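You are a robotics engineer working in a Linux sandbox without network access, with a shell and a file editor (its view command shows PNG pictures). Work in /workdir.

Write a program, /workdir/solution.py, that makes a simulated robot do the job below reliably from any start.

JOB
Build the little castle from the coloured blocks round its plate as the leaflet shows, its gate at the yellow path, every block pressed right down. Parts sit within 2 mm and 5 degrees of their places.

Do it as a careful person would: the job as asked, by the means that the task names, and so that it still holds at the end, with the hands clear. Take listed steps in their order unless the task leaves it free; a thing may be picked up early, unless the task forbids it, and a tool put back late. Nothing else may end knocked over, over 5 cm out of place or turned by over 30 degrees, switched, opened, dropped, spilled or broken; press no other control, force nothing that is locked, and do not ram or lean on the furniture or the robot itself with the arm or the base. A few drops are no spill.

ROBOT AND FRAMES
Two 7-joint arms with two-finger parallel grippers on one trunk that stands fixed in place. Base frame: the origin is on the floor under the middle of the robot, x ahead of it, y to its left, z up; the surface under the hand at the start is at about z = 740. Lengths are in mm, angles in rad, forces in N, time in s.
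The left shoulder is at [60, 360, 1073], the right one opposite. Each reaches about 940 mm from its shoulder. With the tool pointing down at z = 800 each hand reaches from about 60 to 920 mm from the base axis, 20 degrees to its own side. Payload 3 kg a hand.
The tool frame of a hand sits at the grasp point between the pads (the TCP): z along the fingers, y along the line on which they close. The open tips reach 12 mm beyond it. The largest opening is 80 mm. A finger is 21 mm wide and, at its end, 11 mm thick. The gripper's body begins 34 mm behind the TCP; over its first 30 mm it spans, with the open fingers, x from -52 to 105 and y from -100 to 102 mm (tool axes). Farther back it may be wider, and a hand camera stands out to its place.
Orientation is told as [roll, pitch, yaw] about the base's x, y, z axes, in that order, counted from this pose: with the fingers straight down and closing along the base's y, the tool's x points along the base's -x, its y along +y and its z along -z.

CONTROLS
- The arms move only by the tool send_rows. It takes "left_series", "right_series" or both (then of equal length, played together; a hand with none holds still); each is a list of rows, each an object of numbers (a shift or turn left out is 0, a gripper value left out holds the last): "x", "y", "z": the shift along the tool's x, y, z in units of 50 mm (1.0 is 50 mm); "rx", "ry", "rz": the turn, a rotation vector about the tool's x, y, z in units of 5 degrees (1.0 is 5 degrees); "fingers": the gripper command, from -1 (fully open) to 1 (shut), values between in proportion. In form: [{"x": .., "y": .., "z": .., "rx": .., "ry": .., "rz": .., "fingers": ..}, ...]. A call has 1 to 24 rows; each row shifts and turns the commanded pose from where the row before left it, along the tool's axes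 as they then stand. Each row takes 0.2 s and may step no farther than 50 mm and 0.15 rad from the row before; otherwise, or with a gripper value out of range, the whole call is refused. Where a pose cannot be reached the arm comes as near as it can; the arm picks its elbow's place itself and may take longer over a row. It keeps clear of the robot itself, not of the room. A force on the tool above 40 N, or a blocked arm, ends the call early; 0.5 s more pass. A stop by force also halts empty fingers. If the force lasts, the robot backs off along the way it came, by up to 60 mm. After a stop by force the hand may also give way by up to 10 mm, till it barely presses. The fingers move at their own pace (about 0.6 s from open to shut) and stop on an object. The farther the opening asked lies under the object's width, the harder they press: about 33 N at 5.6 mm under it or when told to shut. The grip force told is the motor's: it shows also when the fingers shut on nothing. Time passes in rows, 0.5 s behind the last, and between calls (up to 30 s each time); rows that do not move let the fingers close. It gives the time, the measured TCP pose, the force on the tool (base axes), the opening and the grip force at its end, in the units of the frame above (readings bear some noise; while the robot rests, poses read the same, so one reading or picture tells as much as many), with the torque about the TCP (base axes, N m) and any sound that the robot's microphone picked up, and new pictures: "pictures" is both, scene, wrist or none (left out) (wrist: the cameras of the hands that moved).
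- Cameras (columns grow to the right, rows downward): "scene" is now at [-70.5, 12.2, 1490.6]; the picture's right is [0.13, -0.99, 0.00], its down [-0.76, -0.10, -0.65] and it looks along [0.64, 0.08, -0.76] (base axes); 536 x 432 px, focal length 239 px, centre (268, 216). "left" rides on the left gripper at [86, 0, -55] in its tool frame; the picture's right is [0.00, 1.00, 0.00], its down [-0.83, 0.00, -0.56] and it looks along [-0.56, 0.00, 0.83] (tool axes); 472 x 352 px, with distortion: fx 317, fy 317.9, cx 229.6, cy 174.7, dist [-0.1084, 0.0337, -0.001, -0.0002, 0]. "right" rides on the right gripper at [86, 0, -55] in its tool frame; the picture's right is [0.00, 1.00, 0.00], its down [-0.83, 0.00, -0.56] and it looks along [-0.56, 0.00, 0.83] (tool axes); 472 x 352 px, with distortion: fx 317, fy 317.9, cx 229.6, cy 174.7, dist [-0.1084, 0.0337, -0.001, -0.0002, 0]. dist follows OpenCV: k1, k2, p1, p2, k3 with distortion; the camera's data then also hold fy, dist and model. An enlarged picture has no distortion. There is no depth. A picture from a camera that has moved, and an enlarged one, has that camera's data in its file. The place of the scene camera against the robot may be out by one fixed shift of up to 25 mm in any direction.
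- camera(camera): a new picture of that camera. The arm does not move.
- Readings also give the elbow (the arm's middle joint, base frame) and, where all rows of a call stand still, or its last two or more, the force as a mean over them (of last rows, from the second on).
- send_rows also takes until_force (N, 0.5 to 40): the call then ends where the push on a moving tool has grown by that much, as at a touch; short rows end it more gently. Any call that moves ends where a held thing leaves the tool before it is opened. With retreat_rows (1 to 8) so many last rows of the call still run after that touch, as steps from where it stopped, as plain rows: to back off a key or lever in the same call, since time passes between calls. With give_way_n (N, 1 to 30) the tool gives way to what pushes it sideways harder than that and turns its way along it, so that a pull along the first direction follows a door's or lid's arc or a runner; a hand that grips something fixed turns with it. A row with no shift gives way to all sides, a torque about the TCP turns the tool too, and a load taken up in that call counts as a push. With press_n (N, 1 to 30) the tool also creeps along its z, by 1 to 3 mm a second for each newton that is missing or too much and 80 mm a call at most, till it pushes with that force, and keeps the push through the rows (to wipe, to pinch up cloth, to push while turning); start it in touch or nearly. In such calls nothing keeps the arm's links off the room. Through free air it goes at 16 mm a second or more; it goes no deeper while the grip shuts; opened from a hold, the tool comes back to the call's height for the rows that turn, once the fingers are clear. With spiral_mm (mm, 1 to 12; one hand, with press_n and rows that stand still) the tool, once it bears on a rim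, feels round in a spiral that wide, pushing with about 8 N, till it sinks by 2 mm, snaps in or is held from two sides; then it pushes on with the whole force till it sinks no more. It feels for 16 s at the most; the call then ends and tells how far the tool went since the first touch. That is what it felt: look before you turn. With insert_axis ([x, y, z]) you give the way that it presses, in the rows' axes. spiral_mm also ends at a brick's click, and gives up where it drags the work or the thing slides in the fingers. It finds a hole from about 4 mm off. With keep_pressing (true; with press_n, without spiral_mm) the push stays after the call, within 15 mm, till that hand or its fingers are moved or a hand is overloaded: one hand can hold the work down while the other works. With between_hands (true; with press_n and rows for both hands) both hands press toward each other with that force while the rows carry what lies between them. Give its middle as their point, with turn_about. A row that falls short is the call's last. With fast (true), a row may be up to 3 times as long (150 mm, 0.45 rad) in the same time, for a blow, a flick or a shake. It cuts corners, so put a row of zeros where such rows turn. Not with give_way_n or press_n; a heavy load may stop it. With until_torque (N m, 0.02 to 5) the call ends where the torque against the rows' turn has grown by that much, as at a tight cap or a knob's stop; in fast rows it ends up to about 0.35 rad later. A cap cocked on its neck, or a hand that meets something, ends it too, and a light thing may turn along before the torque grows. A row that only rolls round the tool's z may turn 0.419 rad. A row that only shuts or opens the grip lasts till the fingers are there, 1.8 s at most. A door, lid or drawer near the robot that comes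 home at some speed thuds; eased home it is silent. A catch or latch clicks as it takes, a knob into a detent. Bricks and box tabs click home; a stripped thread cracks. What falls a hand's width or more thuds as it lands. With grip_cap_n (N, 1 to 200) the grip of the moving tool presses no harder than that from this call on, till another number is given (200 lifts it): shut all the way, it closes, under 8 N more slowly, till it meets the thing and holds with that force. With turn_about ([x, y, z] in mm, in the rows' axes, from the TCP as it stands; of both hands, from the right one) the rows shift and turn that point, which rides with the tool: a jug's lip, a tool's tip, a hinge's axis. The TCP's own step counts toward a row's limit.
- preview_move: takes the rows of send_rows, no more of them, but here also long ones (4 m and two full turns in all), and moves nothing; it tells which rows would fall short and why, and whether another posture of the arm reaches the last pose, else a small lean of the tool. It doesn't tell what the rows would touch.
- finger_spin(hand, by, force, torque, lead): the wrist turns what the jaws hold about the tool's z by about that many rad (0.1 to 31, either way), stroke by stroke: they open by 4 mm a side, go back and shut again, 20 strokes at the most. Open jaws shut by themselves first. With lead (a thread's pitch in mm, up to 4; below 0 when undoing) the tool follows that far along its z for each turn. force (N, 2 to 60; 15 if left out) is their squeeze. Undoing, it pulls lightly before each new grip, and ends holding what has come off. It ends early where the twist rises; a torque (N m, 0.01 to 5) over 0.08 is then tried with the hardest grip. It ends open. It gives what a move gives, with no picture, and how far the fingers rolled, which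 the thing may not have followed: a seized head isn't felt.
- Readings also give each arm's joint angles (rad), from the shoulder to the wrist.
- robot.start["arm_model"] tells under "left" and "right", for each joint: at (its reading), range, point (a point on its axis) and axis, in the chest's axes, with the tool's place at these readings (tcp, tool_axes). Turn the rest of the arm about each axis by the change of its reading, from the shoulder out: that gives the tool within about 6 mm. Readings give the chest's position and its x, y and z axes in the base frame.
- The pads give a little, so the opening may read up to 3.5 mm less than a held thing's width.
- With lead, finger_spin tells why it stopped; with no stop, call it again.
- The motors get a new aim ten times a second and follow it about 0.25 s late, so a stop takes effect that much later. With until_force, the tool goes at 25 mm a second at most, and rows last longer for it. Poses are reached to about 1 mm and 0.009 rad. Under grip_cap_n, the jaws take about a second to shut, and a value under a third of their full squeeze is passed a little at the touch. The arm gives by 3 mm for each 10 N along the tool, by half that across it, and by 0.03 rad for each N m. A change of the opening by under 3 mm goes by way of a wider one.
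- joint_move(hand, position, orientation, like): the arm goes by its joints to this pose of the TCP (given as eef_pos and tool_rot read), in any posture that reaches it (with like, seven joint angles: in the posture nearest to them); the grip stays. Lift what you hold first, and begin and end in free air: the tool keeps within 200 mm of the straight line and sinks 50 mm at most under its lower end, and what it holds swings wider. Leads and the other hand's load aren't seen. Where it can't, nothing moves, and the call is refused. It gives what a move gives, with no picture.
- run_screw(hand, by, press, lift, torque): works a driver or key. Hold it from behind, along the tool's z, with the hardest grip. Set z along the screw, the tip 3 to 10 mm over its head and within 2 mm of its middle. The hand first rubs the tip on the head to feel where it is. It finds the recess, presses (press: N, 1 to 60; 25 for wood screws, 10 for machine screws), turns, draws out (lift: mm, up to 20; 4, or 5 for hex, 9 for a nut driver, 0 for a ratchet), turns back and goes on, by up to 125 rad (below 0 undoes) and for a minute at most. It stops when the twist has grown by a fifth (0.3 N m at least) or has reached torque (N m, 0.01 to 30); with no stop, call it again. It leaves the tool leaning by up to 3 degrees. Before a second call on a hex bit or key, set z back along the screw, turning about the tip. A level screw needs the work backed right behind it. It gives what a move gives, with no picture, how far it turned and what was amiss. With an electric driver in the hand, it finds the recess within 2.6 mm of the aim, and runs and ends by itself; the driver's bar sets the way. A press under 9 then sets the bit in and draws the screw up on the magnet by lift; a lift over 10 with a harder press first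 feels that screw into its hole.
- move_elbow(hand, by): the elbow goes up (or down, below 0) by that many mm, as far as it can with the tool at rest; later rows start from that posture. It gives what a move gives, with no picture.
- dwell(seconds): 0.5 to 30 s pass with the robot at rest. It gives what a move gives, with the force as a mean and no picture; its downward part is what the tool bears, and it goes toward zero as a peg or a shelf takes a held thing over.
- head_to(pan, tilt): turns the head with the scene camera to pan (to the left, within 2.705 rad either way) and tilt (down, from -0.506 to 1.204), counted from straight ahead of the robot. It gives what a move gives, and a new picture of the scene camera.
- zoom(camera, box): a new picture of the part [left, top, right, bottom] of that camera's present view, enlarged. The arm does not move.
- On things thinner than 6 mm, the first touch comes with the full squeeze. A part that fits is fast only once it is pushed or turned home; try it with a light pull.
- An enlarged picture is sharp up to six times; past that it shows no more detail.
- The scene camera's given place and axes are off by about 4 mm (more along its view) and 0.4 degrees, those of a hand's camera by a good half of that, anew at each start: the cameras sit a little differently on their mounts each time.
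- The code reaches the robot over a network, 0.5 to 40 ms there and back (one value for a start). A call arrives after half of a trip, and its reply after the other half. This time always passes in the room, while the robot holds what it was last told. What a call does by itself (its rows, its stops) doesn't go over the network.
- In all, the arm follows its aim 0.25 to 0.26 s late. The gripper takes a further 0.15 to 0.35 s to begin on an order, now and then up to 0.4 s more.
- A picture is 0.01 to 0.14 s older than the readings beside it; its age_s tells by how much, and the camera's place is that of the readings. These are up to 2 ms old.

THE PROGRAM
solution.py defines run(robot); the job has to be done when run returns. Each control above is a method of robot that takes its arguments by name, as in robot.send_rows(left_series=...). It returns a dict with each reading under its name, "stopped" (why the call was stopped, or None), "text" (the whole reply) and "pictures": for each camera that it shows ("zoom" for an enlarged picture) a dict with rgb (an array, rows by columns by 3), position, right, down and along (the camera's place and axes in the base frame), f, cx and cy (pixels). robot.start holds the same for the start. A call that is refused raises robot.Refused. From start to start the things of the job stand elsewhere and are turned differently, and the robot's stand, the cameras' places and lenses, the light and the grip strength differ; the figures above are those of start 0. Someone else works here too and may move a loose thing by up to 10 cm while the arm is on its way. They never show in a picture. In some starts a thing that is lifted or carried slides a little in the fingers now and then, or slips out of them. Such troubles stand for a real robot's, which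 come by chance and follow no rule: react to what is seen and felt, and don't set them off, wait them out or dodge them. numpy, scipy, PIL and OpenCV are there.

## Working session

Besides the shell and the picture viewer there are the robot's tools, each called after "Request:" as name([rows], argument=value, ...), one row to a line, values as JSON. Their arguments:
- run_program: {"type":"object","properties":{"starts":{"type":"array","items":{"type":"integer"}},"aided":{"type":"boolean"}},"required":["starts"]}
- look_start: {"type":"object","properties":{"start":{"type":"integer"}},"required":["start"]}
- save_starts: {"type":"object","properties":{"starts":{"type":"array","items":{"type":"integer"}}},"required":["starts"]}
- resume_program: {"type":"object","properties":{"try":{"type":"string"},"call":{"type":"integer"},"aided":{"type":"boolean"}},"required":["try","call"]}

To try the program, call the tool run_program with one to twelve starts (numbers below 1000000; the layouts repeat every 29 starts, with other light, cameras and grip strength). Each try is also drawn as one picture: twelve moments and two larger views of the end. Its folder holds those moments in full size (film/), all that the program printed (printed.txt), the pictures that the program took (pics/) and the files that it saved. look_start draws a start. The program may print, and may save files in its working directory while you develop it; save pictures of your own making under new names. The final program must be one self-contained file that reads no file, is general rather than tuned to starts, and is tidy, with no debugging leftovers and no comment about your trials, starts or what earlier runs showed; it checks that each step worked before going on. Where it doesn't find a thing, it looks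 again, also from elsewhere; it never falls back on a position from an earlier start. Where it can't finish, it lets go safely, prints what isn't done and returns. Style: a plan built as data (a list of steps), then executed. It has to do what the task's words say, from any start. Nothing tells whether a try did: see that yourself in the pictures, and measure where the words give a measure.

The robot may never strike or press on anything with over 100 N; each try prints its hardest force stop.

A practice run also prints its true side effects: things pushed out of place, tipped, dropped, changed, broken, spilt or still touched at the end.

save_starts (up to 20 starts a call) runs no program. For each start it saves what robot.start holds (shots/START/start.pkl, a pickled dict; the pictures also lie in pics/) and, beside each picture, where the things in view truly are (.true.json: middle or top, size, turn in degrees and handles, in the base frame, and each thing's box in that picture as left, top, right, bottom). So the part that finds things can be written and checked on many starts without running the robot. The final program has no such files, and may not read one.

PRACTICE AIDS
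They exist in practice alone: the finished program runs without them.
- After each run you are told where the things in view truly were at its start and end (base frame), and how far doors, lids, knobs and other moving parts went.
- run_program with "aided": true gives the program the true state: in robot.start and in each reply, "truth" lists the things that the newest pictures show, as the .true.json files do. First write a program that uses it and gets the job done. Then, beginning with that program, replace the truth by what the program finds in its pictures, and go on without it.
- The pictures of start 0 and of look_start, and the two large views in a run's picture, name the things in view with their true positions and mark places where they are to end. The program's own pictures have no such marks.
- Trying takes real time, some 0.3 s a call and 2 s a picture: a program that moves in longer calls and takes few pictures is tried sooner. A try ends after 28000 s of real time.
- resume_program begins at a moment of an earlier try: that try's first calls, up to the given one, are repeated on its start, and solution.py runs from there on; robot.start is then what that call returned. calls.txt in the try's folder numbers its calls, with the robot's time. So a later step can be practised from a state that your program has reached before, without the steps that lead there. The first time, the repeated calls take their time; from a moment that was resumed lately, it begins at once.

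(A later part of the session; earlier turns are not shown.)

```bash
cd /workdir; cat src/c_arm.py src/d_world.py
```

```text
# ---------------------------------------------------------------- the arms

NOMINAL_MOUNT = frame((86, 0, -55), turn((0, -0.597, 0)) @ turn((0, 0, np.pi / 2)))
UPPER_ARM, FOREARM, FOREARM_KINK, WRIST_OFFSET, HAND_LENGTH = 326.6, 392.8, 0.212, 88.0, 207.0
OPEN = 80.0
STEEPEST = 1.3  # lean of the tool
ALOFT = 1070.0  # at this height a hand near its shoulder is far from all on the table

# stretch: from the shoulder; bend: how far the hand is from folding outward; roll: from the middle of its range.
Wrist = namedtuple("Wrist", "centre axis stretch bend roll")


def finger_shape(gap):
    """Both fingers in the tool's frame: each a tip and a shank that flares outward."""
    inner = gap / 2
    tip = corners((-10.5, inner, -5), (10.5, inner + 13, 12))
    shank = np.array([(x, inner + y, z) for x in (-10.5, 10.5)
                      for y, z in ((7, -3), (13, -3), (26, -25), (26, -36), (12, -36))], float)
    return [part * (1, side, 1) for part in (tip, shank) for side in (1, -1)]


@lru_cache(None)
def hand_spheres(gap):
    """The hand as spheres (x, y, z, radius) in the tool's frame."""
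    groups = []
    for part in finger_shape(gap):
        between = (part[:, None] + part[None]).reshape(-1, 3) / 2
        groups.append((np.unique(between, axis=0), 0))
    groups += [(surface((-30, -94, -42), (30, 94, -42), 16), 8),
               (surface((-39, -88, -60), (35, 88, -60), 26), 14),
               (surface((-35, -82, -86), (33, 82, -86), 34), 20),
               (surface((-45, -14, -53), (-45, 14, -53), 14), 9),
               (surface((82, -5, -68), (96, 5, -52), 16), 13),
               (np.array([(40, 0, -90), (62, 0, -77)]), 13),
               (np.array([(0, 0, z) for z in (-120, -160, -200, -250)]), 60),
               (np.array([(52, 52, -135), (52, -52, -135), (-52, 52, -135), (-52, -52, -135)]), 36)]
    return np.vstack([np.c_[points, np.full(len(points), radius)] for points, radius in groups])


class Arm:
    """One arm: where it is, where it was told to be, and how it gets elsewhere."""

    def __init__(self, robot, name):
        self.robot, self.name = robot, name
        self.side = 1 if name == "left" else -1
        self.shoulder = np.array([60.0, 360.0 * self.side, 1073.0])
        self.rest = frame((320, 480 * self.side, ALOFT), pointing_down(0, 0, 0))
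        self.mount = NOMINAL_MOUNT
        self.load = None  # the block in the fingers, posed in the tool's frame
        self.read(robot.start)
        self.aim = self.tool

    def read(self, reply):
        self.tool = frame(reply[self.name + "_eef_pos"], pointing_down(*reply[self.name + "_tool_rot"]))
        self.gap = reply[self.name + "_finger_gap"]
        self.joints = reply[self.name + "_joint angles"]

    def look(self):
        return Picture(self.robot.camera(camera=self.name)["pictures"][self.name], self)

    def angles(self, pose):
        """The tool's lean from straight down, its yaw as the wrist counts it, and the middle of that range."""
        lean = unit(cross(DOWN, pose[:3, 2])) * lean_of(pose)
        upright = turn(-lean) @ pose[:3, :3]
        outward = pose[:3, 3] - self.shoulder
        middle = np.arctan2(outward[1], outward[0]) - self.side * np.pi / 4
        return lean, middle + wrap(np.arctan2(-upright[0, 1], upright[1, 1]) - middle), middle

    def wrist(self, pose):
        """The wrist's state for a pose of the tool, with the elbow up."""
        along = pose[:3, 2]
        behind = pose[:3, 3] - HAND_LENGTH * along
        sideways = unit(cross(behind - self.shoulder, DOWN))
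        offset = unit(cross(sideways, along))
        for _ in range(2):
            line = behind + WRIST_OFFSET * offset - self.shoulder
            stretch = np.sqrt(line @ line)
            corner = np.arccos(min((FOREARM ** 2 + stretch ** 2 - UPPER_ARM ** 2) / (2 * FOREARM * stretch), 1))
            forearm = turn(sideways * (corner + FOREARM_KINK)) @ line / stretch
            inward = cross(sideways, forearm)
            bend = along @ inward, along @ sideways
            offset = unit(cross(cross(forearm, max(bend[0], 0.35) * inward + bend[1] * sideways), along))
        roll = np.arctan2(cross(pose[:3, 0], offset) @ along, pose[:3, 0] @ offset)
        return Wrist(self.shoulder + line, cross(along, offset), stretch,
                     bend[0] - min(abs(bend[1]), 0.4), wrap(roll + self.side * np.pi / 4))

    def reaches(self, pose, slack=0.0):
        wrist = self.wrist(pose)
        return (225 - slack < wrist.stretch < 710 + slack and wrist.bend > -0.2 - slack / 50
                and abs(wrist.roll) < 2.65 + slack / 50 and lean_of(pose) < STEEPEST + slack / 50)

    def spheres(self, pose, gap, load=None):
        """The hand, its load, the wrist's fork and the lowest place of the forearm, with the tool at this pose."""
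        local = hand_spheres(round(gap))
        if load is not None:
            local = np.vstack([local, np.pad(load.points(), ((0, 0), (0, 1)))])
        wrist = self.wrist(pose)
        fork = wrist.centre + np.outer((-85, 85), wrist.axis)
        forearm = wrist.centre + np.outer(np.linspace(0, 0.5, 6), self.shoulder - wrist.centre)
        radii = np.r_[local[:, 3], np.full(2, 55 + 50 * lean_of(pose)), np.full(6, 65)]
        return np.c_[np.vstack([transform(pose, local[:, :3]), fork, forearm]), radii]

    def between(self, start, goal, shares):
        """Poses on the straight way from start to goal, turning the way that the wrist allows."""
        (lean, yaw, _), (goal_lean, goal_yaw, _) = self.angles(start), self.angles(goal)
        return [frame(start[:3, 3] + share * (goal[:3, 3] - start[:3, 3]),
                      turn(lean + share * (goal_lean - lean)) @ pointing_down(0, 0, yaw + share * (goal_yaw - yaw)))
                for share in shares]

    def steps(self, start, goal, length, angle):
        """How many steps of this length and angle the way takes."""
        (lean, yaw, _), (goal_lean, goal_yaw, _) = self.angles(start), self.angles(goal)
        turning = np.linalg.norm(goal_lean - lean) + abs(goal_yaw - yaw)
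        return int(np.ceil(max(np.linalg.norm(goal[:3, 3] - start[:3, 3]) / length, turning / angle, 1)))

    def way(self, start, goal, length, angle):
        count = self.steps(start, goal, length, angle)
        return self.between(start, goal, np.arange(1, count + 1) / count)

    def rows(self, poses):
        rows = []
        for before, after in zip([self.aim] + poses, poses):
            step = inverse(before) @ after
            numbers = np.r_[step[:3, 3] / 50, np.degrees(turn_vector(step[:3, :3])) / 5]
            rows.append(dict(zip(("x", "y", "z", "rx", "ry", "rz"), numbers.round(6).tolist())))
        return rows

    def can_follow(self, stations):
        """Whether the robot says that it can pass through these poses in turn."""
        poses = []
        for start, goal in zip([self.aim] + stations, stations):
            poses += self.way(start, goal, 400, 1.2)
        try:
            reply = self.robot.preview_move(**{self.name + "_series": self.rows(poses[:24])})
        except self.robot.Refused:
            return True
        return "fall short" not in reply["text"]

    def send(self, poses, gap=None, **options):
        """Run through the poses, one a row. Gives the reason if the robot stopped early."""
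        for first in range(0, len(poses), 24):
            batch = poses[first:first + 24]
            rows = self.rows(batch)
            if gap is not None:
                rows[0]["fingers"] = 1 - 2 * min(gap, OPEN) / OPEN
            reply = self.robot.send_rows(**{self.name + "_series": rows}, **options)
            self.read(reply)
            short = "out of reach" in reply["text"]
            self.aim = self.tool if reply["stopped"] or short else batch[-1]
            if reply["stopped"] or short:
                return reply["stopped"] or "a pose is out of reach"
        return None

    def move(self, goal, gap=None):
        """Go straight to a pose through free air, starting and ending gently."""
        count = self.steps(self.aim, goal, 31, 0.093) + 1
        shares = np.arange(1, count + 1) / count
        reason = self.send(self.between(self.aim, goal, shares ** 2 * (3 - 2 * shares)), gap)
        if reason:
            raise Mishap(reason)
        if apart(self.tool, goal)[0] > 5:
            self.aim = self.tool

    def trim(self, goal, tolerance):
        """Bring the measured pose over the goal."""
        for _ in range(3):
            shift, error = goal[:3, 3] - self.tool[:3, 3], turn_vector(goal[:3, :3] @ self.tool[:3, :3].T)
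            angle = np.linalg.norm(error)
            if np.hypot(*shift[:2]) < tolerance and angle < 0.018 * tolerance:
                break
            share = 1.0 if angle > 0.02 else 0.5 if angle > 0.006 else 0.0
            self.move(frame(self.aim[:3, 3] + shift * (1, 1, 0), turn(share * error) @ self.aim[:3, :3]))

    def feel(self, direction, stages, force):
        """Advance by stages of (distance, step) till the push has grown by force. Gives whether it did."""
        marks = np.cumsum(np.concatenate([
            np.full(int(np.ceil(distance / step)), distance / np.ceil(distance / step)) for distance, step in stages]))
        reason = self.send([frame(mark * np.array(direction)) @ self.aim for mark in marks], until_force=force)
        if reason and "force" not in reason:
            raise Mishap(reason)
        return bool(reason)

    def fingers(self, gap):
        self.send([self.aim], gap)

    def twist(self):
        """How far the elbow has wandered to one side."""
        return abs(self.joints[2])

    def cramped(self):
        """Whether the arm is at the end of its reach or of a joint."""
        ranges = np.array(self.robot.start["arm_model"][self.name]["range"])
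        return np.abs(ranges.T - self.joints).min() < 0.03 or not self.reaches(self.aim, 6)

    def aloft(self, goal):
        """A pose high up between the shoulder and the goal, where the arm may swing freely."""
        outward = (goal[:3, 3] - self.shoulder)[:2]
        x, y = self.shoulder[:2] + outward * min(480 / np.linalg.norm(outward), 1)
        _, yaw, middle = self.angles(goal)
        return frame((x, y, ALOFT), pointing_down(0, 0, np.clip(yaw, middle - 2.4, middle + 2.4)))

    def untwist(self, goal):
        """Swing to a pose aloft, if the robot will, with the elbow over the line from the shoulder to the hand."""
        outward = goal[:3, 3] - self.shoulder
        azimuth, yaw = np.arctan2(outward[1], outward[0]), self.angles(goal)[1]
        like = [-self.side * azimuth, -0.6, 0, 2.6, 0, 1.1, self.side * (yaw - azimuth)]
        try:
            reply = self.robot.joint_move(hand=self.name, position=goal[:3, 3].tolist(),
                                          orientation=[0, 0, float(wrap(yaw))], like=[float(angle) for angle in like])
        except self.robot.Refused:
            return
        self.read(reply)
        self.aim = self.tool if reply["stopped"] else goal
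        if reply["stopped"]:
            raise Mishap(reply["stopped"])

    def escape(self):
        """Work the hand straight up, bit by bit if need be, and swing into an easy posture there."""
        for _ in range(20):
            if self.aim[2, 3] < ALOFT - 20:
                self.send(self.way(self.aim, lifted(self.aim, ALOFT - self.aim[2, 3]), 20, 1))
        self.untwist(self.aloft(self.aim))


# ---------------------------------------------------------------- the table

ASIDE, BEHIND = 710.0, 510.0  # how far from the plate's middle the arms may go

# Views of the plate for calibration: yaw from the way out of the shoulder, pitch, distance.
PLATE_VIEWS = [(0.0, 0.45, 340), (1.2, 0.0, 300), (-1.3, 0.2, 300), (-2.7, 0.4, 300)]
# Rounds of views of the table, as places in the plate's frame. The later ones serve if a block is missing.
TABLE_VIEWS = [[(x, y) for y, xs in ((390, (0, 220)), (130, (220, 0)), (-130, (0, 220)), (-390, (220, 0))) for x in xs],
               [(x, y) for y in (480, 240, 0, -240, -480) for x in (-110, 110, 320)]]

# Views of a block that has fallen: yaw from the middle of the wrist's range, pitch.
STRAY_VIEWS = [(-2.4, -0.15), (-1.2, -0.15), (0.0, -0.15), (0.6, 0.55), (1.2, -0.15), (2.4, -0.15)]


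class Site:
    """What stands on the table, and safe ways for the hands among it."""

    def __init__(self, robot):
        self.robot = robot
        self.arms = [Arm(robot, "left"), Arm(robot, "right")]
        self.plate = self.leaflet = None
        self.table = None  # its outline
        self.loose, self.built = [], []
        self.bumps = []  # grips on the way to which the hand met something
        self.calibrated = self.surveyed = False

    def seat(self, slot):
        """The block of a slot, in its place."""
        back = slot.runs == "back"
        middle = (slot.studs - 1) / 2
        x = FIRST_ROW + PITCH * (slot.row + middle * back)
        y = PITCH * (3.5 - slot.column - middle * (not back))
        return Block(slot.colour, slot.studs, self.plate @ level(x, y, COURSE * slot.course, 0 if back else np.pi / 2))

    def fixtures(self):
        boxes = [(frame(), (200, -1500, 0), (1500, 1500, TABLE_Z))]
        if self.plate is not None:
            across = stud_places(8)[-1] + STUD_HALF
            boxes += [(self.plate, (-PLATE_HALF[0], -PLATE_HALF[1], -PLATE_THICK), (*PLATE_HALF, 0)),
                      (self.plate, (FIRST_ROW - STUD_HALF, -across, 0),
                       (FIRST_ROW + 3 * PITCH + STUD_HALF, across, HEIGHT - COURSE))]
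        if self.leaflet is not None:
            boxes.append((self.leaflet @ spin((0, LEAFLET_LEAN, 0)), (-4, -LEAFLET_HALF - 4, -5),
                          (150, LEAFLET_HALF + 4, LEAFLET_LENGTH + 4)))
        return boxes

    def bounds(self):
        """Beyond the space that the job needs there may be walls."""
        if self.plate is None:
            return []
        x, y = self.plate[:2, 3]
        return [(frame(), (-500, max(y + ASIDE, 620), 0), (1500, 2000, 2000)),
                (frame(), (-500, -2000, 0), (1500, min(y - ASIDE, -620), 2000)),
                (frame(), (x + BEHIND, -2000, 0), (2000, 2000, 2000))]

    def obstacles(self, arm, loose=None, parked=True):
        """All that this arm must keep clear of, with the other hand at its rest or where it is now."""
        other, = without(self.arms, arm)
        other_arm = [(other.rest if parked else other.aim, (-90, -120, -330), (120, 120, 30)),
                     (frame(other.shoulder), (-170, -170, -350), (170, 170, 400))]
        blocks = self.built + (self.loose if loose is None else loose)
        return Boxes(self.fixtures() + self.bounds() + other_arm + boxes_of(blocks))

    def route(self, arm, start, goal, gap, load=None, parked=True):
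        """Stations on a short way up, across and down that has room to spare; None if there is none."""
        obstacles = self.obstacles(arm, parked=parked)

        def room(pose):
            return obstacles.gaps(arm.spheres(pose, gap, load)).min() if arm.reaches(pose, 6) else -np.inf

        def raised(pose, height, inward):
            outward = (pose[:3, 3] - arm.shoulder) * (1, 1, 0)
            inward = min(inward / np.linalg.norm(outward), max(1 - 450 / np.linalg.norm(outward), 0))
            return lifted(frame(-inward * outward) @ pose, max(height - pose[2, 3], 0))

        least = min(room(start) - 2, room(goal) - 2, 8)
        best, lowest = None, np.inf
        for rise, inward in itertools.product((0, 30, 70, 120, 180, 250), (0, 60, 180)):
            height = min(start[2, 3], goal[2, 3]) + rise
            stations = [raised(start, height, inward), raised(goal, height, inward), goal]
            legs = [(first, second) for first, second in zip([start] + stations, stations) if max(apart(first, second)) > 0.01]
            cost = sum(apart(*leg)[0] for leg in legs)
            for pose in (pose for leg in legs for pose in arm.way(*leg, 25, 0.25)):
                if cost < lowest:
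                    free = room(pose)
                    cost += max(35 - free, 0) ** 2 / 6 if free > least else np.inf
            if cost < lowest:
                best, lowest = [second for _, second in legs], cost
        return best

    def follow_route(self, arm, goal, gap):
        stations = self.route(arm, arm.aim, goal, max(arm.gap, gap or 0), arm.load, parked=False)
        if stations is None:
            raise Mishap("no clear way for the %s hand" % arm.name)
        for station in stations:
            arm.move(station, gap)

    def travel(self, arm, goal, gap=None):
        """Take a hand through free air to a pose, with the other one out of the way and the elbow up."""
        self.park(without(self.arms, arm))
        self.follow_route(arm, goal, gap)
        if arm.twist() > 0.9:
            self.follow_route(arm, arm.aloft(goal), gap)
            arm.untwist(arm.aim)
            self.follow_route(arm, goal, gap)

    def park(self, arms):
        for arm in arms:
            if apart(arm.aim, arm.rest)[0] > 10:
                self.follow_route(arm, arm.rest, OPEN if arm.load is None else None)
                if arm.twist() > 0.15:
                    arm.untwist(arm.rest)

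    def view(self, arm, target, distance, yaw, pitch):
        """Pictures of a point: one, from nearer the shoulder if need be, or none."""
        rotation = pointing_down(0, pitch, yaw)
        pose = frame(-rotation @ transform(arm.mount, (0, 0, distance)), rotation)
        axis = np.cross(target - arm.shoulder, (0, 0, 1))
        obstacles = self.obstacles(arm)
        for swing in np.arange(0, 0.8, 0.15):
            goal = frame(target, turn(swing * axis / np.linalg.norm(axis))) @ pose
            if arm.reaches(goal, -10) and obstacles.gaps(arm.spheres(goal, OPEN)).min() > 40:
                self.travel(arm, goal, OPEN)
                return [arm.look()]
        return []

    def margin(self, point):
        """How far a point lies within the table's edge."""
        return cv2.pointPolygonTest(self.table, tuple(point[:2]), True)

    def nearest_arm(self, point):
        return min(self.arms, key=lambda arm: np.linalg.norm(point - arm.shoulder))

    def find_plate(self):
        """Spot the plate with the head, then measure it and calibrate the hands' cameras on it."""
        self.park(self.arms)
        for pan, tilt in ((0, 0.87), (-0.4, 0.8), (0.4, 0.8)):
            picture = Picture(self.robot.head_to(pan=pan, tilt=tilt)["pictures"]["scene"])
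            rough = spot_plate(picture, (200, -700), (950, 700))
            if rough is None:
                continue
            for picture in self.view(self.nearest_arm(rough[:3, 3]), rough[:3, 3], 400, heading(rough), 0.45):
                self.plate = spot_plate(picture, rough[:2, 3] - 260, rough[:2, 3] + 260)
            if self.plate is not None:
                break
        else:
            raise Mishap("the plate is not to be seen")
        albums = []
        for arm in self.arms:
            outward = self.plate[:3, 3] - arm.shoulder
            albums.append([picture for yaw, pitch, distance in PLATE_VIEWS for picture in self.view(
                arm, self.plate[:3, 3], distance, np.arctan2(outward[1], outward[0]) + arm.side * yaw, pitch)])
        self.plate, mounts = calibrate(albums, self.plate)
        for arm, mount in zip(self.arms, mounts):
            arm.mount = mount
        self.calibrated = True

    def missing(self):
        """How many blocks of each kind are neither built in nor known to be loose."""
        return Counter(map(kind, PLAN)) - Counter(map(kind, self.loose + self.built))

    def known(self, blocks):
        """All that has a colour, for telling it from what is unknown."""
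        return [(PATH_SHAPE, self.plate, [YELLOW]), (LEAFLET_SHAPE, self.leaflet, COLOURS)] + [
            (block.shape, block.pose, [block.colour]) for block in blocks]

    def survey(self):
        """Find the leaflet and all loose blocks afresh."""
        pictures = []
        earlier = None if self.table is None else [block for block in self.loose if block.standing()]
        middle = self.plate[:2, 3]
        region = middle - (280, 680), middle + (480, 680)
        for places in TABLE_VIEWS:
            for x, y in places:
                target = transform(self.plate, (x, y, 0))
                pictures += self.view(self.nearest_arm(target), target, 450, heading(self.plate), 0.55)
            leaflet = find_leaflet(pictures, self.plate)
            self.leaflet = self.leaflet if leaflet is None else leaflet
            if self.leaflet is not None:
                self.loose = find_blocks(pictures, Map(*region, 3.0), Boxes(self.fixtures()), self.built)
                self.find_strays(pictures, Map(*region, 6.0), self.doubtful(pictures, earlier))
                if not self.missing():
                    break
        if self.leaflet is None:
            raise Mishap("the leaflet is not to be seen")
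        if self.table is None:
            self.table = find_table(pictures, Map(middle - (PLATE_HALF[0] + 40, 680), region[1], 6.0))
        self.surveyed = True

    def doubtful(self, pictures, earlier):
        """The loose blocks that suit the pictures poorly, weren't there earlier, or are one too many of their kind."""
        wanted = Counter(map(kind, PLAN)) - Counter(map(kind, self.built))
        flaws = {}
        for block in self.loose:
            agreement = match(block, best_views(pictures, block.centre()), without(self.loose + self.built, block))
            new = earlier is not None and not any(
                kind(other) == kind(block) and np.linalg.norm(other.centre() - block.centre()) < 5 for other in earlier)
            flaws[block] = 1 - agreement.fill + agreement.spill + new
        doubtful = []
        for block in sorted(self.loose, key=flaws.get):
            wanted[kind(block)] -= 1
            if flaws[block] > 0.1 or wanted[kind(block)] < 0:
                doubtful.append(block)
        return doubtful

    def find_strays(self, pictures, grid, doubtful):
        """Look closely at whatever isn't plainly a block that stands on the table."""
        self.loose = [block for block in self.loose if block not in doubtful]
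        for colour, _ in list(self.missing().elements()):
            others = self.loose + self.built
            known = self.known(others)
            point = spot_stray(grid, colour, pictures, known)
            if point is None:
                continue
            arm = self.nearest_arm(point)
            middle = arm.angles(frame(point, pointing_down(0, 0, 0)))[2]
            close = [picture for yaw, pitch in STRAY_VIEWS for picture in (
                self.view(arm, point, 280, middle + yaw, pitch) or self.view(arm, point, 380, middle + yaw, pitch + 0.2))]
            close += best_views(pictures, point)[:max(4 - len(close), 0)]
            nearer = spot_stray(Map(point[:2] - 90, point[:2] + 90, 4.0), colour, close, known)
            sizes = [studs for other, studs in self.missing() if other == colour]
            solids = Boxes(self.fixtures()[:2] + boxes_of(others))
            block = fit_stray(colour, sizes, point if nearer is None else nearer, close, known, solids, others)
            self.loose += [] if block is None else [block]
        for block in doubtful:
            if self.missing()[kind(block)] and not any(
                    other.colour == block.colour and np.linalg.norm(other.centre() - block.centre()) < 30
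                    for other in self.loose):
                block.examined = True
                self.loose.append(block)

    def confirm(self, block, picture):
        """Measure a loose block in a close picture, and check that nothing near it has moved."""
        others = without(self.loose + self.built, block)
        measured = settle(block, [picture], (6, 3, 2, 1.2, 1.2), others)
        agreement = match(measured, [picture], others)
        scale = picture.scale(block.centre())
        around = picture.silhouette([corners((-60, -60, -25), (60, 60, 0))], frame(block.centre()))
        strange = np.isin(unexplained(picture, self.known(others + [measured]), 5 * scale), list(COLOURS)) & around
        if block.examined:
            as_known = agreement.fill > 0.85 and agreement.spill < 0.2
        else:
            as_known = agreement.fill > 0.93 and agreement.spill < 0.05 and strange.sum() < 200 * scale ** 2
        if not as_known or agreement.seen < 300:
            self.loose.remove(block)
            raise Mishap("the block, or something near it, is not where it was")
        block.pose = measured.pose
```

```bash
cd /workdir; cat src/e_build.py
```

```text
# ---------------------------------------------------------------- choosing moves

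# An arm takes a block with the tool at grasp (in the block's frame), its fingers this far open
# beforehand, and brings it to the pose goal.
Move = namedtuple("Move", "arm block grasp opening goal")


def symmetries(studs):
    return [spin((0, 0, quarter * np.pi / 2)) for quarter in (range(4) if studs == 1 else (0, 2))]


def width_across(block, grasp):
    return np.abs(grasp[:3, 1]) @ (2 * half_length(block.studs), WIDTH, HEIGHT)


def crowding(arm, pose, gap, obstacles):
    """How tight the way down to a pose is; infinite if it is blocked or out of reach."""
    if not (arm.reaches(pose) and arm.reaches(backed(pose, HOVER))):
        return np.inf
    gaps = np.min([obstacles.gaps(arm.spheres(backed(pose, height), gap)) for height in (0, 15, 40)], 0)
    wrist = arm.wrist(pose)
    strain = max(wrist.stretch - 660, 0) + 60 * max(abs(wrist.roll) - 2, 0) + 100 * max(0.2 - wrist.bend, 0)
    return (np.maximum(14 - gaps, 0) ** 2).sum() + strain if gaps.min() > 2 else np.inf


def rate_grasp(site, arm, block, grasp, obstacles):
    """The cost of a grasp, and the opening of the fingers with which it is least."""
    grip = block.pose @ grasp
    openings = {min(width_across(block, grasp) + 2 * margin, OPEN) for margin in (4, 7, 12)}
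    cost, opening = min((crowding(arm, grip, opening, obstacles), opening) for opening in openings)
    bumps = sum(distance < 12 and angle < 0.25 for distance, angle in (apart(grip, bump) for bump in site.bumps))
    return cost + 500 * bumps if bumps < 2 else np.inf, opening


def direct_moves(site, block, seat, blocks):
    """The (cost, move) pairs that take an upright block straight to its seat among these blocks."""
    moves = []
    offsets = [offset for offset in (0, 8, -8, 16, -16, 30, -30) if abs(offset) < half_length(block.studs) - 14]
    for arm in site.arms if block.standing() else []:
        obstacles = site.obstacles(arm, blocks)
        for offset, symmetry in itertools.product(offsets, symmetries(block.studs)):
            grasp = symmetry @ frame((offset, 0, GRIP_HEIGHT), pointing_down(0, 0, 0))
            at_block, opening = rate_grasp(site, arm, block, grasp, obstacles)
            for goal in [seat.pose @ other for other in symmetries(block.studs) if at_block < np.inf]:
                turning = abs(arm.angles(block.pose @ grasp)[1] - arm.angles(goal @ grasp)[1])
                cost = at_block + crowding(arm, goal @ grasp, WIDTH + 10, obstacles) + offset ** 2 / 3 + 5 * turning
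                if cost < np.inf:
                    moves.append((cost, Move(arm, block, grasp, opening, goal)))
    return moves


def feasible(site, move):
    """Whether there is a clear way for a move that the arm can follow."""
    arm = move.arm
    grip, release = move.block.pose @ move.grasp, move.goal @ move.grasp
    there = site.route(arm, arm.aim, backed(grip, HOVER), move.opening)
    onward = site.route(arm, backed(grip, HOVER), lifted(release, HOVER), move.opening)
    return there is not None and onward is not None and arm.can_follow(there + [grip] + onward + [release])


def cheapest(moves, count):
    return sorted((pair for pair in moves if pair[0] < np.inf), key=lambda pair: pair[0])[:count]


def first_feasible(site, moves):
    for _, move in cheapest(moves, 12):
        site.park(without(site.arms, move.arm))
        if feasible(site, move):
            return move
    return None


def seating_move(site, seat, blocks):
    """The best move that takes one of these blocks straight to a seat, if there is any."""
    side = np.sign(round(transform(inverse(site.plate), seat.centre())[1])) * site.plate[:3, 1]
    return first_feasible(site, [(cost - side @ block.centre(), move) for block in blocks
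                                 for cost, move in direct_moves(site, block, seat, site.loose)])


@lru_cache(None)
def any_grasps(studs):
    """Grasps from all sides on each pair of faces that the fingers can span."""
    end = half_length(studs) - 12
    spots = {0: [(0, y, z) for y in (-8, 0, 8) for z in (8, 20, 32)] if studs <= 2 else [],
             1: [(x, 0, z) for x in (0, end, -end) for z in (8, 20, 32)],
             2: [(x, y, HEIGHT / 2) for x in stud_places(studs) for y in (-3, 3)]}
    grasps = []
    for axis, sign, angle in itertools.product(range(3), (1, -1), np.radians(np.arange(0, 360, 7.5))):
        closing = sign * np.eye(3)[axis]
        along = turn(closing * angle) @ np.eye(3)[axis - 1]
        rotation = np.c_[cross(closing, along), closing, along]
        grasps += [frame(spot - PAD_CENTRE * along, rotation) for spot in spots[axis]]
    return np.array(grasps)


def above_table(studs, pose):
    """Which of any_grasps come from above and keep the hand off the table, with the block at this pose."""
    heights, hand = pose[2] @ any_grasps(studs), hand_spheres(round(WIDTH))
    lowest = (heights[:, :3] @ hand[:, :3].T + heights[:, 3:] - hand[:, 3]).min(1)
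    return (lowest > TABLE_Z + 2) & (-heights[:, 2] > np.cos(STEEPEST))


def grips(site, arm, block, rest, blocks):
    """The (cost, move) pairs that take a block up from among these blocks so that it can be given this rest."""
    obstacles = site.obstacles(arm, blocks)
    for grasp in any_grasps(block.studs)[above_table(block.studs, block.pose) & above_table(block.studs, rest)]:
        cost, opening = rate_grasp(site, arm, block, grasp, obstacles)
        if cost < np.inf:
            lean = max(lean_of(block.pose @ grasp), lean_of(rest @ grasp))
            off_centre = np.linalg.norm(grasp[:3, 3] - (0, 0, COURSE / 2))
            yield cost + 60 * lean ** 2 + off_centre, Move(arm, block, grasp, opening, None)


def rests_within(studs, remoteness):
    """The ways of resting that are no more remote than this, the nearest to upright first."""
    rests = sorted((Block(None, studs, rest) for rest in resting(studs)), key=Block.remoteness)
    return [rest.pose for rest in rests if rest.remoteness() <= remoteness]


def handy(site, block, others):
    """Whether a block can go on from where it lies.

    A fallen one must allow a grip that tilts it toward upright. An upright one must be able
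    to go straight to the last seat of its kind when the castle has grown that far.
    """
    if not block.standing():
        return any(any(grips(site, arm, block, rest, others + [block]))
                   for rest in rests_within(block.studs, block.remoteness() - 1) for arm in site.arms)
    last = max(number for number, slot in enumerate(PLAN) if kind(slot) == kind(block))
    castle = [site.seat(slot) for slot in PLAN[len(site.built):last]]
    return bool(direct_moves(site, block, site.seat(PLAN[last]), castle + others + [block]))


def free_spots(site, arm, others, near, wanted_room, shunned):
    """Places on the table within an arm's reach that have room around them, the best first."""
    points = Map(site.table.min((0, 1)), site.table.max((0, 1)), 20.0).points(TABLE_Z + 5).reshape(-1, 3)
    room = Boxes(site.fixtures()[1:] + boxes_of(others)).distance(points)
    margin = np.array([site.margin(point) for point in points])
    radius = np.linalg.norm((points - arm.shoulder)[:, :2], axis=1)
    merit = np.minimum(room, wanted_room) + 0.4 * np.minimum(margin, 150) - 0.06 * np.linalg.norm(points - near, axis=1)
    fitting = (room > 30) & (margin > MARGIN) & (radius > 300) & (radius < 740)
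    for block in shunned:
        fitting &= np.linalg.norm(points - block.centre(), axis=1) > 220
    spots = []
    for point in points[fitting][np.argsort(-merit[fitting])]:
        if len(spots) < 14 and all(np.linalg.norm(point - spot) > 60 for spot in spots):
            spots.append(point)
    return spots


def set_downs(site, moves, rest, near, choosy, shunned=()):
    """Spot by spot, the (cost, move) pairs that complete moves of one arm and block by resting it there.

    If choosy, only so that the block is handy. The spots lie well away from the shunned blocks.
    """
    arm, block = moves[0][1][:2]
    others = without(site.loose, block)
    for spot in free_spots(site, arm, others, near, 85 if block.standing() else 150, shunned):
        options = []
        for yaw in np.radians(np.arange(0, 360, 30)):
            placed = block.at(level(*spot[:2], 0, yaw) @ rest)
            shift = np.linalg.norm(placed.centre() - block.centre())
            if shift < 25 or site.obstacles(arm, others).distances(placed.points())[1:].min() < 15:
                continue
            obstacles = site.obstacles(arm, others + [placed])
            rated = cheapest([(cost + crowding(arm, placed.pose @ move.grasp, release_gap(move), obstacles),
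                               move._replace(goal=placed.pose)) for cost, move in moves], 12)
            if rated and (not choosy or handy(site, placed, others)):
                options += rated
        if options:
            yield options


def release_gap(move):
    return min(width_across(move.block, move.grasp) + 12, OPEN)


def relay(site, block, shunned=()):
    """A move that sets a block down where it is handy, as nearly upright as can be; else one that at least tilts it."""
    arms = sorted(site.arms, key=lambda arm: np.linalg.norm(block.centre() - arm.shoulder))
    for choosy, remoteness in ((True, block.remoteness()), (False, block.remoteness() - 1)):
        for rest, arm in itertools.product(rests_within(block.studs, remoteness), arms):
            moves = cheapest(grips(site, arm, block, rest, site.loose), 20)
            for options in set_downs(site, moves, rest, block.centre(), choosy, shunned) if moves else []:
                move = first_feasible(site, options)
                if move:
                    return move
    return None


def blockers(site, block):
    """The loose blocks that bar grips on this one, first those that do so alone."""
    groups = []
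    for rest, arm in itertools.product(rests_within(block.studs, block.remoteness()), site.arms):
        for _, move in cheapest(grips(site, arm, block, rest, [block]), 40):
            hand = np.vstack([arm.spheres(backed(block.pose @ move.grasp, height), release_gap(move)) for height in (0, 40)])
            groups.append([other for other in without(site.loose, block) if Boxes(other.boxes()).gaps(hand).min() < 4])
    return list(dict.fromkeys(other for group in sorted(groups, key=len) for other in group))


def way_out(site, block):
    """A shift that takes a block into the open, an arm to drag it, and the tool's pose on the block's top."""
    others = without(site.loose, block)
    fixed, loose = Boxes(site.fixtures()[2:] + boxes_of(site.built)), Boxes(site.fixtures()[2:] + boxes_of(others))
    top = np.r_[block.centre()[:2], block.points()[:, 2].max()]
    yaws, shifts = np.radians(np.arange(0, 360, 15)), []
    for shift in DRAG * np.c_[np.cos(yaws), np.sin(yaws), 0 * yaws]:
        track = [block.points() + share * shift for share in (0, 0.1, 0.3, 0.6, 1)]
        rooms, gaps = ([solids.distance(points).min() for points in track] for solids in (fixed, loose))
        if site.margin(top + shift) > MARGIN and min(rooms) > min(rooms[0] - 3, 10):
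            shifts.append((-np.minimum(rooms, 90).sum() - np.minimum(gaps, 20).sum(), shift))
    for _, shift in cheapest(shifts, 6):
        options = []
        for arm in site.arms:
            obstacles = site.obstacles(arm, others)
            for lean, yaw in itertools.product((0, 0.25, 0.5, 0.75), yaws):
                rotation = turn(lean * unit(cross(shift, DOWN))) @ pointing_down(0, 0, yaw)
                tool = frame(top - FINGER_REACH * rotation[:, 2], rotation)
                cost = sum(crowding(arm, frame(share * shift) @ tool, 0, obstacles) for share in (0, 0.5, 1))
                options.append((cost + 60 * lean, (shift, arm, tool)))
        for _, option in cheapest(options, 1):
            return option
    return None


# ---------------------------------------------------------------- making moves

def let_go(arm, opening, height=HOVER):
    arm.fingers(opening)
    arm.load = None
    arm.move(backed(arm.aim, height))


def pick(site, move):
    arm, block = move.arm, move.block
    site.travel(arm, backed(block.pose @ move.grasp, HOVER), move.opening)
    site.confirm(block, arm.look())
    grip = block.pose @ move.grasp
    arm.move(backed(grip, 50))
    arm.trim(backed(grip, 50), 1.0)
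    if arm.feel(way_in(grip), [(50, 5)], 6):
        site.bumps.append(grip)
        let_go(arm, move.opening)
        raise Mishap("the fingers met something on their way down")
    arm.fingers(0)
    if not -3.5 < arm.gap - width_across(block, move.grasp) < 1.5:
        let_go(arm, move.opening)
        raise Mishap("the fingers did not close on the block")
    site.loose.remove(block)
    arm.load = block.at(frame((inverse(arm.tool) @ grip)[:3, 3] * (1, 0, 1)) @ inverse(move.grasp))
    arm.move(backed(arm.aim, HOVER))


def measure_load(arm):
    """Find how the block sits in the fingers. Gives whether that worked."""
    load = fit_held(arm.load, arm.look())
    arm.load = load or arm.load
    return load is not None


def put_down(site, arm, goal):
    """Set the load on the table."""
    site.travel(arm, lifted(goal @ inverse(arm.load.pose), HOVER))
    measure_load(arm)
    arm.move(lifted(goal @ inverse(arm.load.pose), 50))
    if not arm.feel(DOWN, [(42, 5), (20, 1.25)], 4):
        raise Mishap("the table is not where it should be")
    placed = arm.load.at(goal)
    as_planned = apart(arm.tool @ arm.load.pose, goal)[0] < 6
    let_go(arm, min(arm.gap + 12, OPEN))
    site.loose.append(placed)
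    if not as_planned:
        raise Mishap("the block came down on something")


def shy_of_neighbours(site, seat):
    """A small shift that takes a block clear of those that it will touch in its course."""
    shift = np.zeros(3)
    points = seat.points()
    for other in site.built:
        body = Boxes(other.boxes()[:1])
        for way in np.vstack([site.plate[:3, :2].T, -site.plate[:3, :2].T]):
            beside = abs(other.pose[2, 3] - seat.pose[2, 3]) < 5 and body.distance(points).min() < 2
            shift += 3.5 * way * (beside and body.distance(points + 3.5 * way).min() > 3.5)
    return shift


def press_on(site, arm, seat):
    """Press the load onto the studs of its seat, trying a little to either end if it rides on them."""
    site.travel(arm, lifted(seat.pose @ inverse(arm.load.pose), HOVER))
    shy = frame(shy_of_neighbours(site, seat))
    for offset in (0, 0, 2.5, -2.5):
        if not measure_load(arm):
            raise Mishap("the block is not in the fingers as it should be")
        seated = seat.pose @ inverse(arm.load.pose) @ frame((offset, 0, 0))
        arm.move(lifted(shy @ seated, 62))
        if not arm.feel(DOWN, [(37, 5)], 6):
            arm.trim(lifted(seated, 25), 0.5)
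            arm.feel(DOWN, [(21, 2.6), (17, 1.25)], PRESS_FORCE)
        if 6 < arm.tool[2, 3] - seated[2, 3] < 14:
            arm.feel(DOWN, [(24, 1.25)], FIRM_FORCE)
        height = arm.tool[2, 3] - seated[2, 3]
        if height < 9:
            return
        arm.move(lifted(arm.aim, HOVER - height))
    raise Mishap("the block does not go onto its studs")


def tamp(site):
    """Press on the newest block's end studs with the shut fingers, and check by their height that it is right down."""
    seat = site.built[-1]
    tools = [seat.pose @ symmetry @ frame((0, 0, HEIGHT + FINGER_REACH), pointing_down(0, 0, 0))
             for symmetry in symmetries(seat.studs)]
    arm, tool = min(itertools.product(site.arms, tools), key=lambda pair: (
        not pair[0].reaches(pair[1], 6), np.dot(apart(pair[0].aim, pair[1]), (1, 100))))
    if apart(arm.aim, tool)[0] > 60:
        site.travel(arm, lifted(tool, 45))
    for force in (PRESS_FORCE + 6, FIRM_FORCE):
        heights = []
        for place in sorted(set(stud_places(seat.studs)[[0, -1]])):
            top = frame(place * seat.pose[:3, 0]) @ tool
            arm.move(lifted(top, 14), 0)
            arm.feel(DOWN, [(9, 3), (20, 1.25)], force)
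            heights.append(arm.tool[2, 3] - top[2, 3])
            arm.move(lifted(top, 20))
        if max(heights) < 1:
            break
    arm.move(lifted(tool, 45), WIDTH + 10)
    if np.abs(heights).max() > 1.8:
        site.built.pop()
        raise Mishap("the block does not sit right down in its place")


def drag(site, shift, arm, tool):
    """Slide a block along with the shut fingers pressed on its top."""
    site.surveyed = False
    site.travel(arm, backed(tool, HOVER), 0)
    if arm.feel(way_in(tool), [(HOVER - 10, 5), (25, 1.25)], 4):
        reason = arm.send(arm.way(arm.aim, frame(shift) @ arm.aim, 5, 1), press_n=5, insert_axis=(DOWN @ tool[:3, :3]).tolist())
        arm.aim = arm.tool
        if reason:
            raise Mishap(reason)
    arm.move(backed(arm.aim, HOVER))


def free_up(site, block):
    """Make a move toward having a block handy: relay it, relay one that is in the way, or drag it. Gives whether it did."""
    move = relay(site, block)
    for other in [] if move else blockers(site, block)[:4]:
        move = move or relay(site, other, [block])
    if move:
        pick(site, move)
        put_down(site, move.arm, move.goal)
        return True
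    way = way_out(site, block)
    if way:
        drag(site, *way)
    return way is not None


def in_trouble(site, block):
    """Whether a block has fallen, or stands where the growing castle would hem it in."""
    near = Boxes(site.fixtures()[1:2]).distance(block.centre()[None])[0] < 110
    return not block.standing() or (near and not handy(site, block, []))


def advance(site, seat):
    """Make one move toward filling a seat."""
    if any(free_up(site, block) for block in site.loose if in_trouble(site, block)):
        return
    blocks = [block for block in site.loose if kind(block) == kind(seat)]
    move = seating_move(site, seat, blocks)
    if move:
        pick(site, move)
        press_on(site, move.arm, move.block.at(move.goal))
        site.built.append(move.block.at(move.goal))
        let_go(move.arm, WIDTH + 10, 60)
    elif not any(free_up(site, block) for block in sorted(blocks, key=lambda block: apart(block.pose, seat.pose)[0])):
        raise Mishap("the hands can't get at the block" if blocks else "no such block is to be seen")


def free_hand(site, arm):
    """Back a hand off, and set down whatever it still holds."""
    if arm.tool[2, 3] < arm.rest[2, 3] - 50:
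        arm.send(arm.way(arm.aim, lifted(arm.aim, 40), 10, 1))
    if arm.cramped():
        arm.escape()
    if arm.load is not None and arm.gap < WIDTH - 8:
        arm.load = None
    if arm.load is not None:
        moves = [(0, Move(arm, arm.load, inverse(arm.load.pose), arm.gap, None))]
        for rest in rests_within(arm.load.studs, 2):
            for options in set_downs(site, moves, rest, arm.tool[:3, 3], False):
                return put_down(site, arm, cheapest(options, 1)[0][1].goal)
        raise Mishap("there is no place to set the block down")


def prepare(site):
    """See to it that the hands are free and that the table is known."""
    if not site.surveyed:
        for arm in site.arms:
            free_hand(site, arm)
        if not site.calibrated:
            site.find_plate()
        site.survey()


def fill(site, slot):
    """Fill the next slot, with whatever moves that takes. Gives whether that worked."""
    before, mishaps = len(site.built), 0
    for _ in range(MOVES):
        try:
            prepare(site)
            if len(site.built) == before:
                advance(site, site.seat(slot))
            if len(site.built) > before:
                tamp(site)
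                return True
        except (Mishap, site.robot.Refused) as error:
            print("Step %d, %s: %s." % (slot.step, describe(slot), error))
            site.surveyed = False
            mishaps += 1
            if mishaps == MISHAPS:
                break
    return False


def describe(slot):
    return "%s %d-stud block" % (COLOURS[slot.colour], slot.studs)


def clear_hands(site):
    for arm in site.arms:
        try:
            free_hand(site, arm)
            site.park([arm])
        except (Mishap, site.robot.Refused) as error:
            print("The %s hand is not at its rest: %s." % (arm.name, error))


def run(robot):
    site = Site(robot)
    undone = list(itertools.dropwhile(lambda slot: fill(site, slot), PLAN))
    clear_hands(site)
    for slot in undone:
        print("Not done: step %d, %s." % (slot.step, describe(slot)))
```

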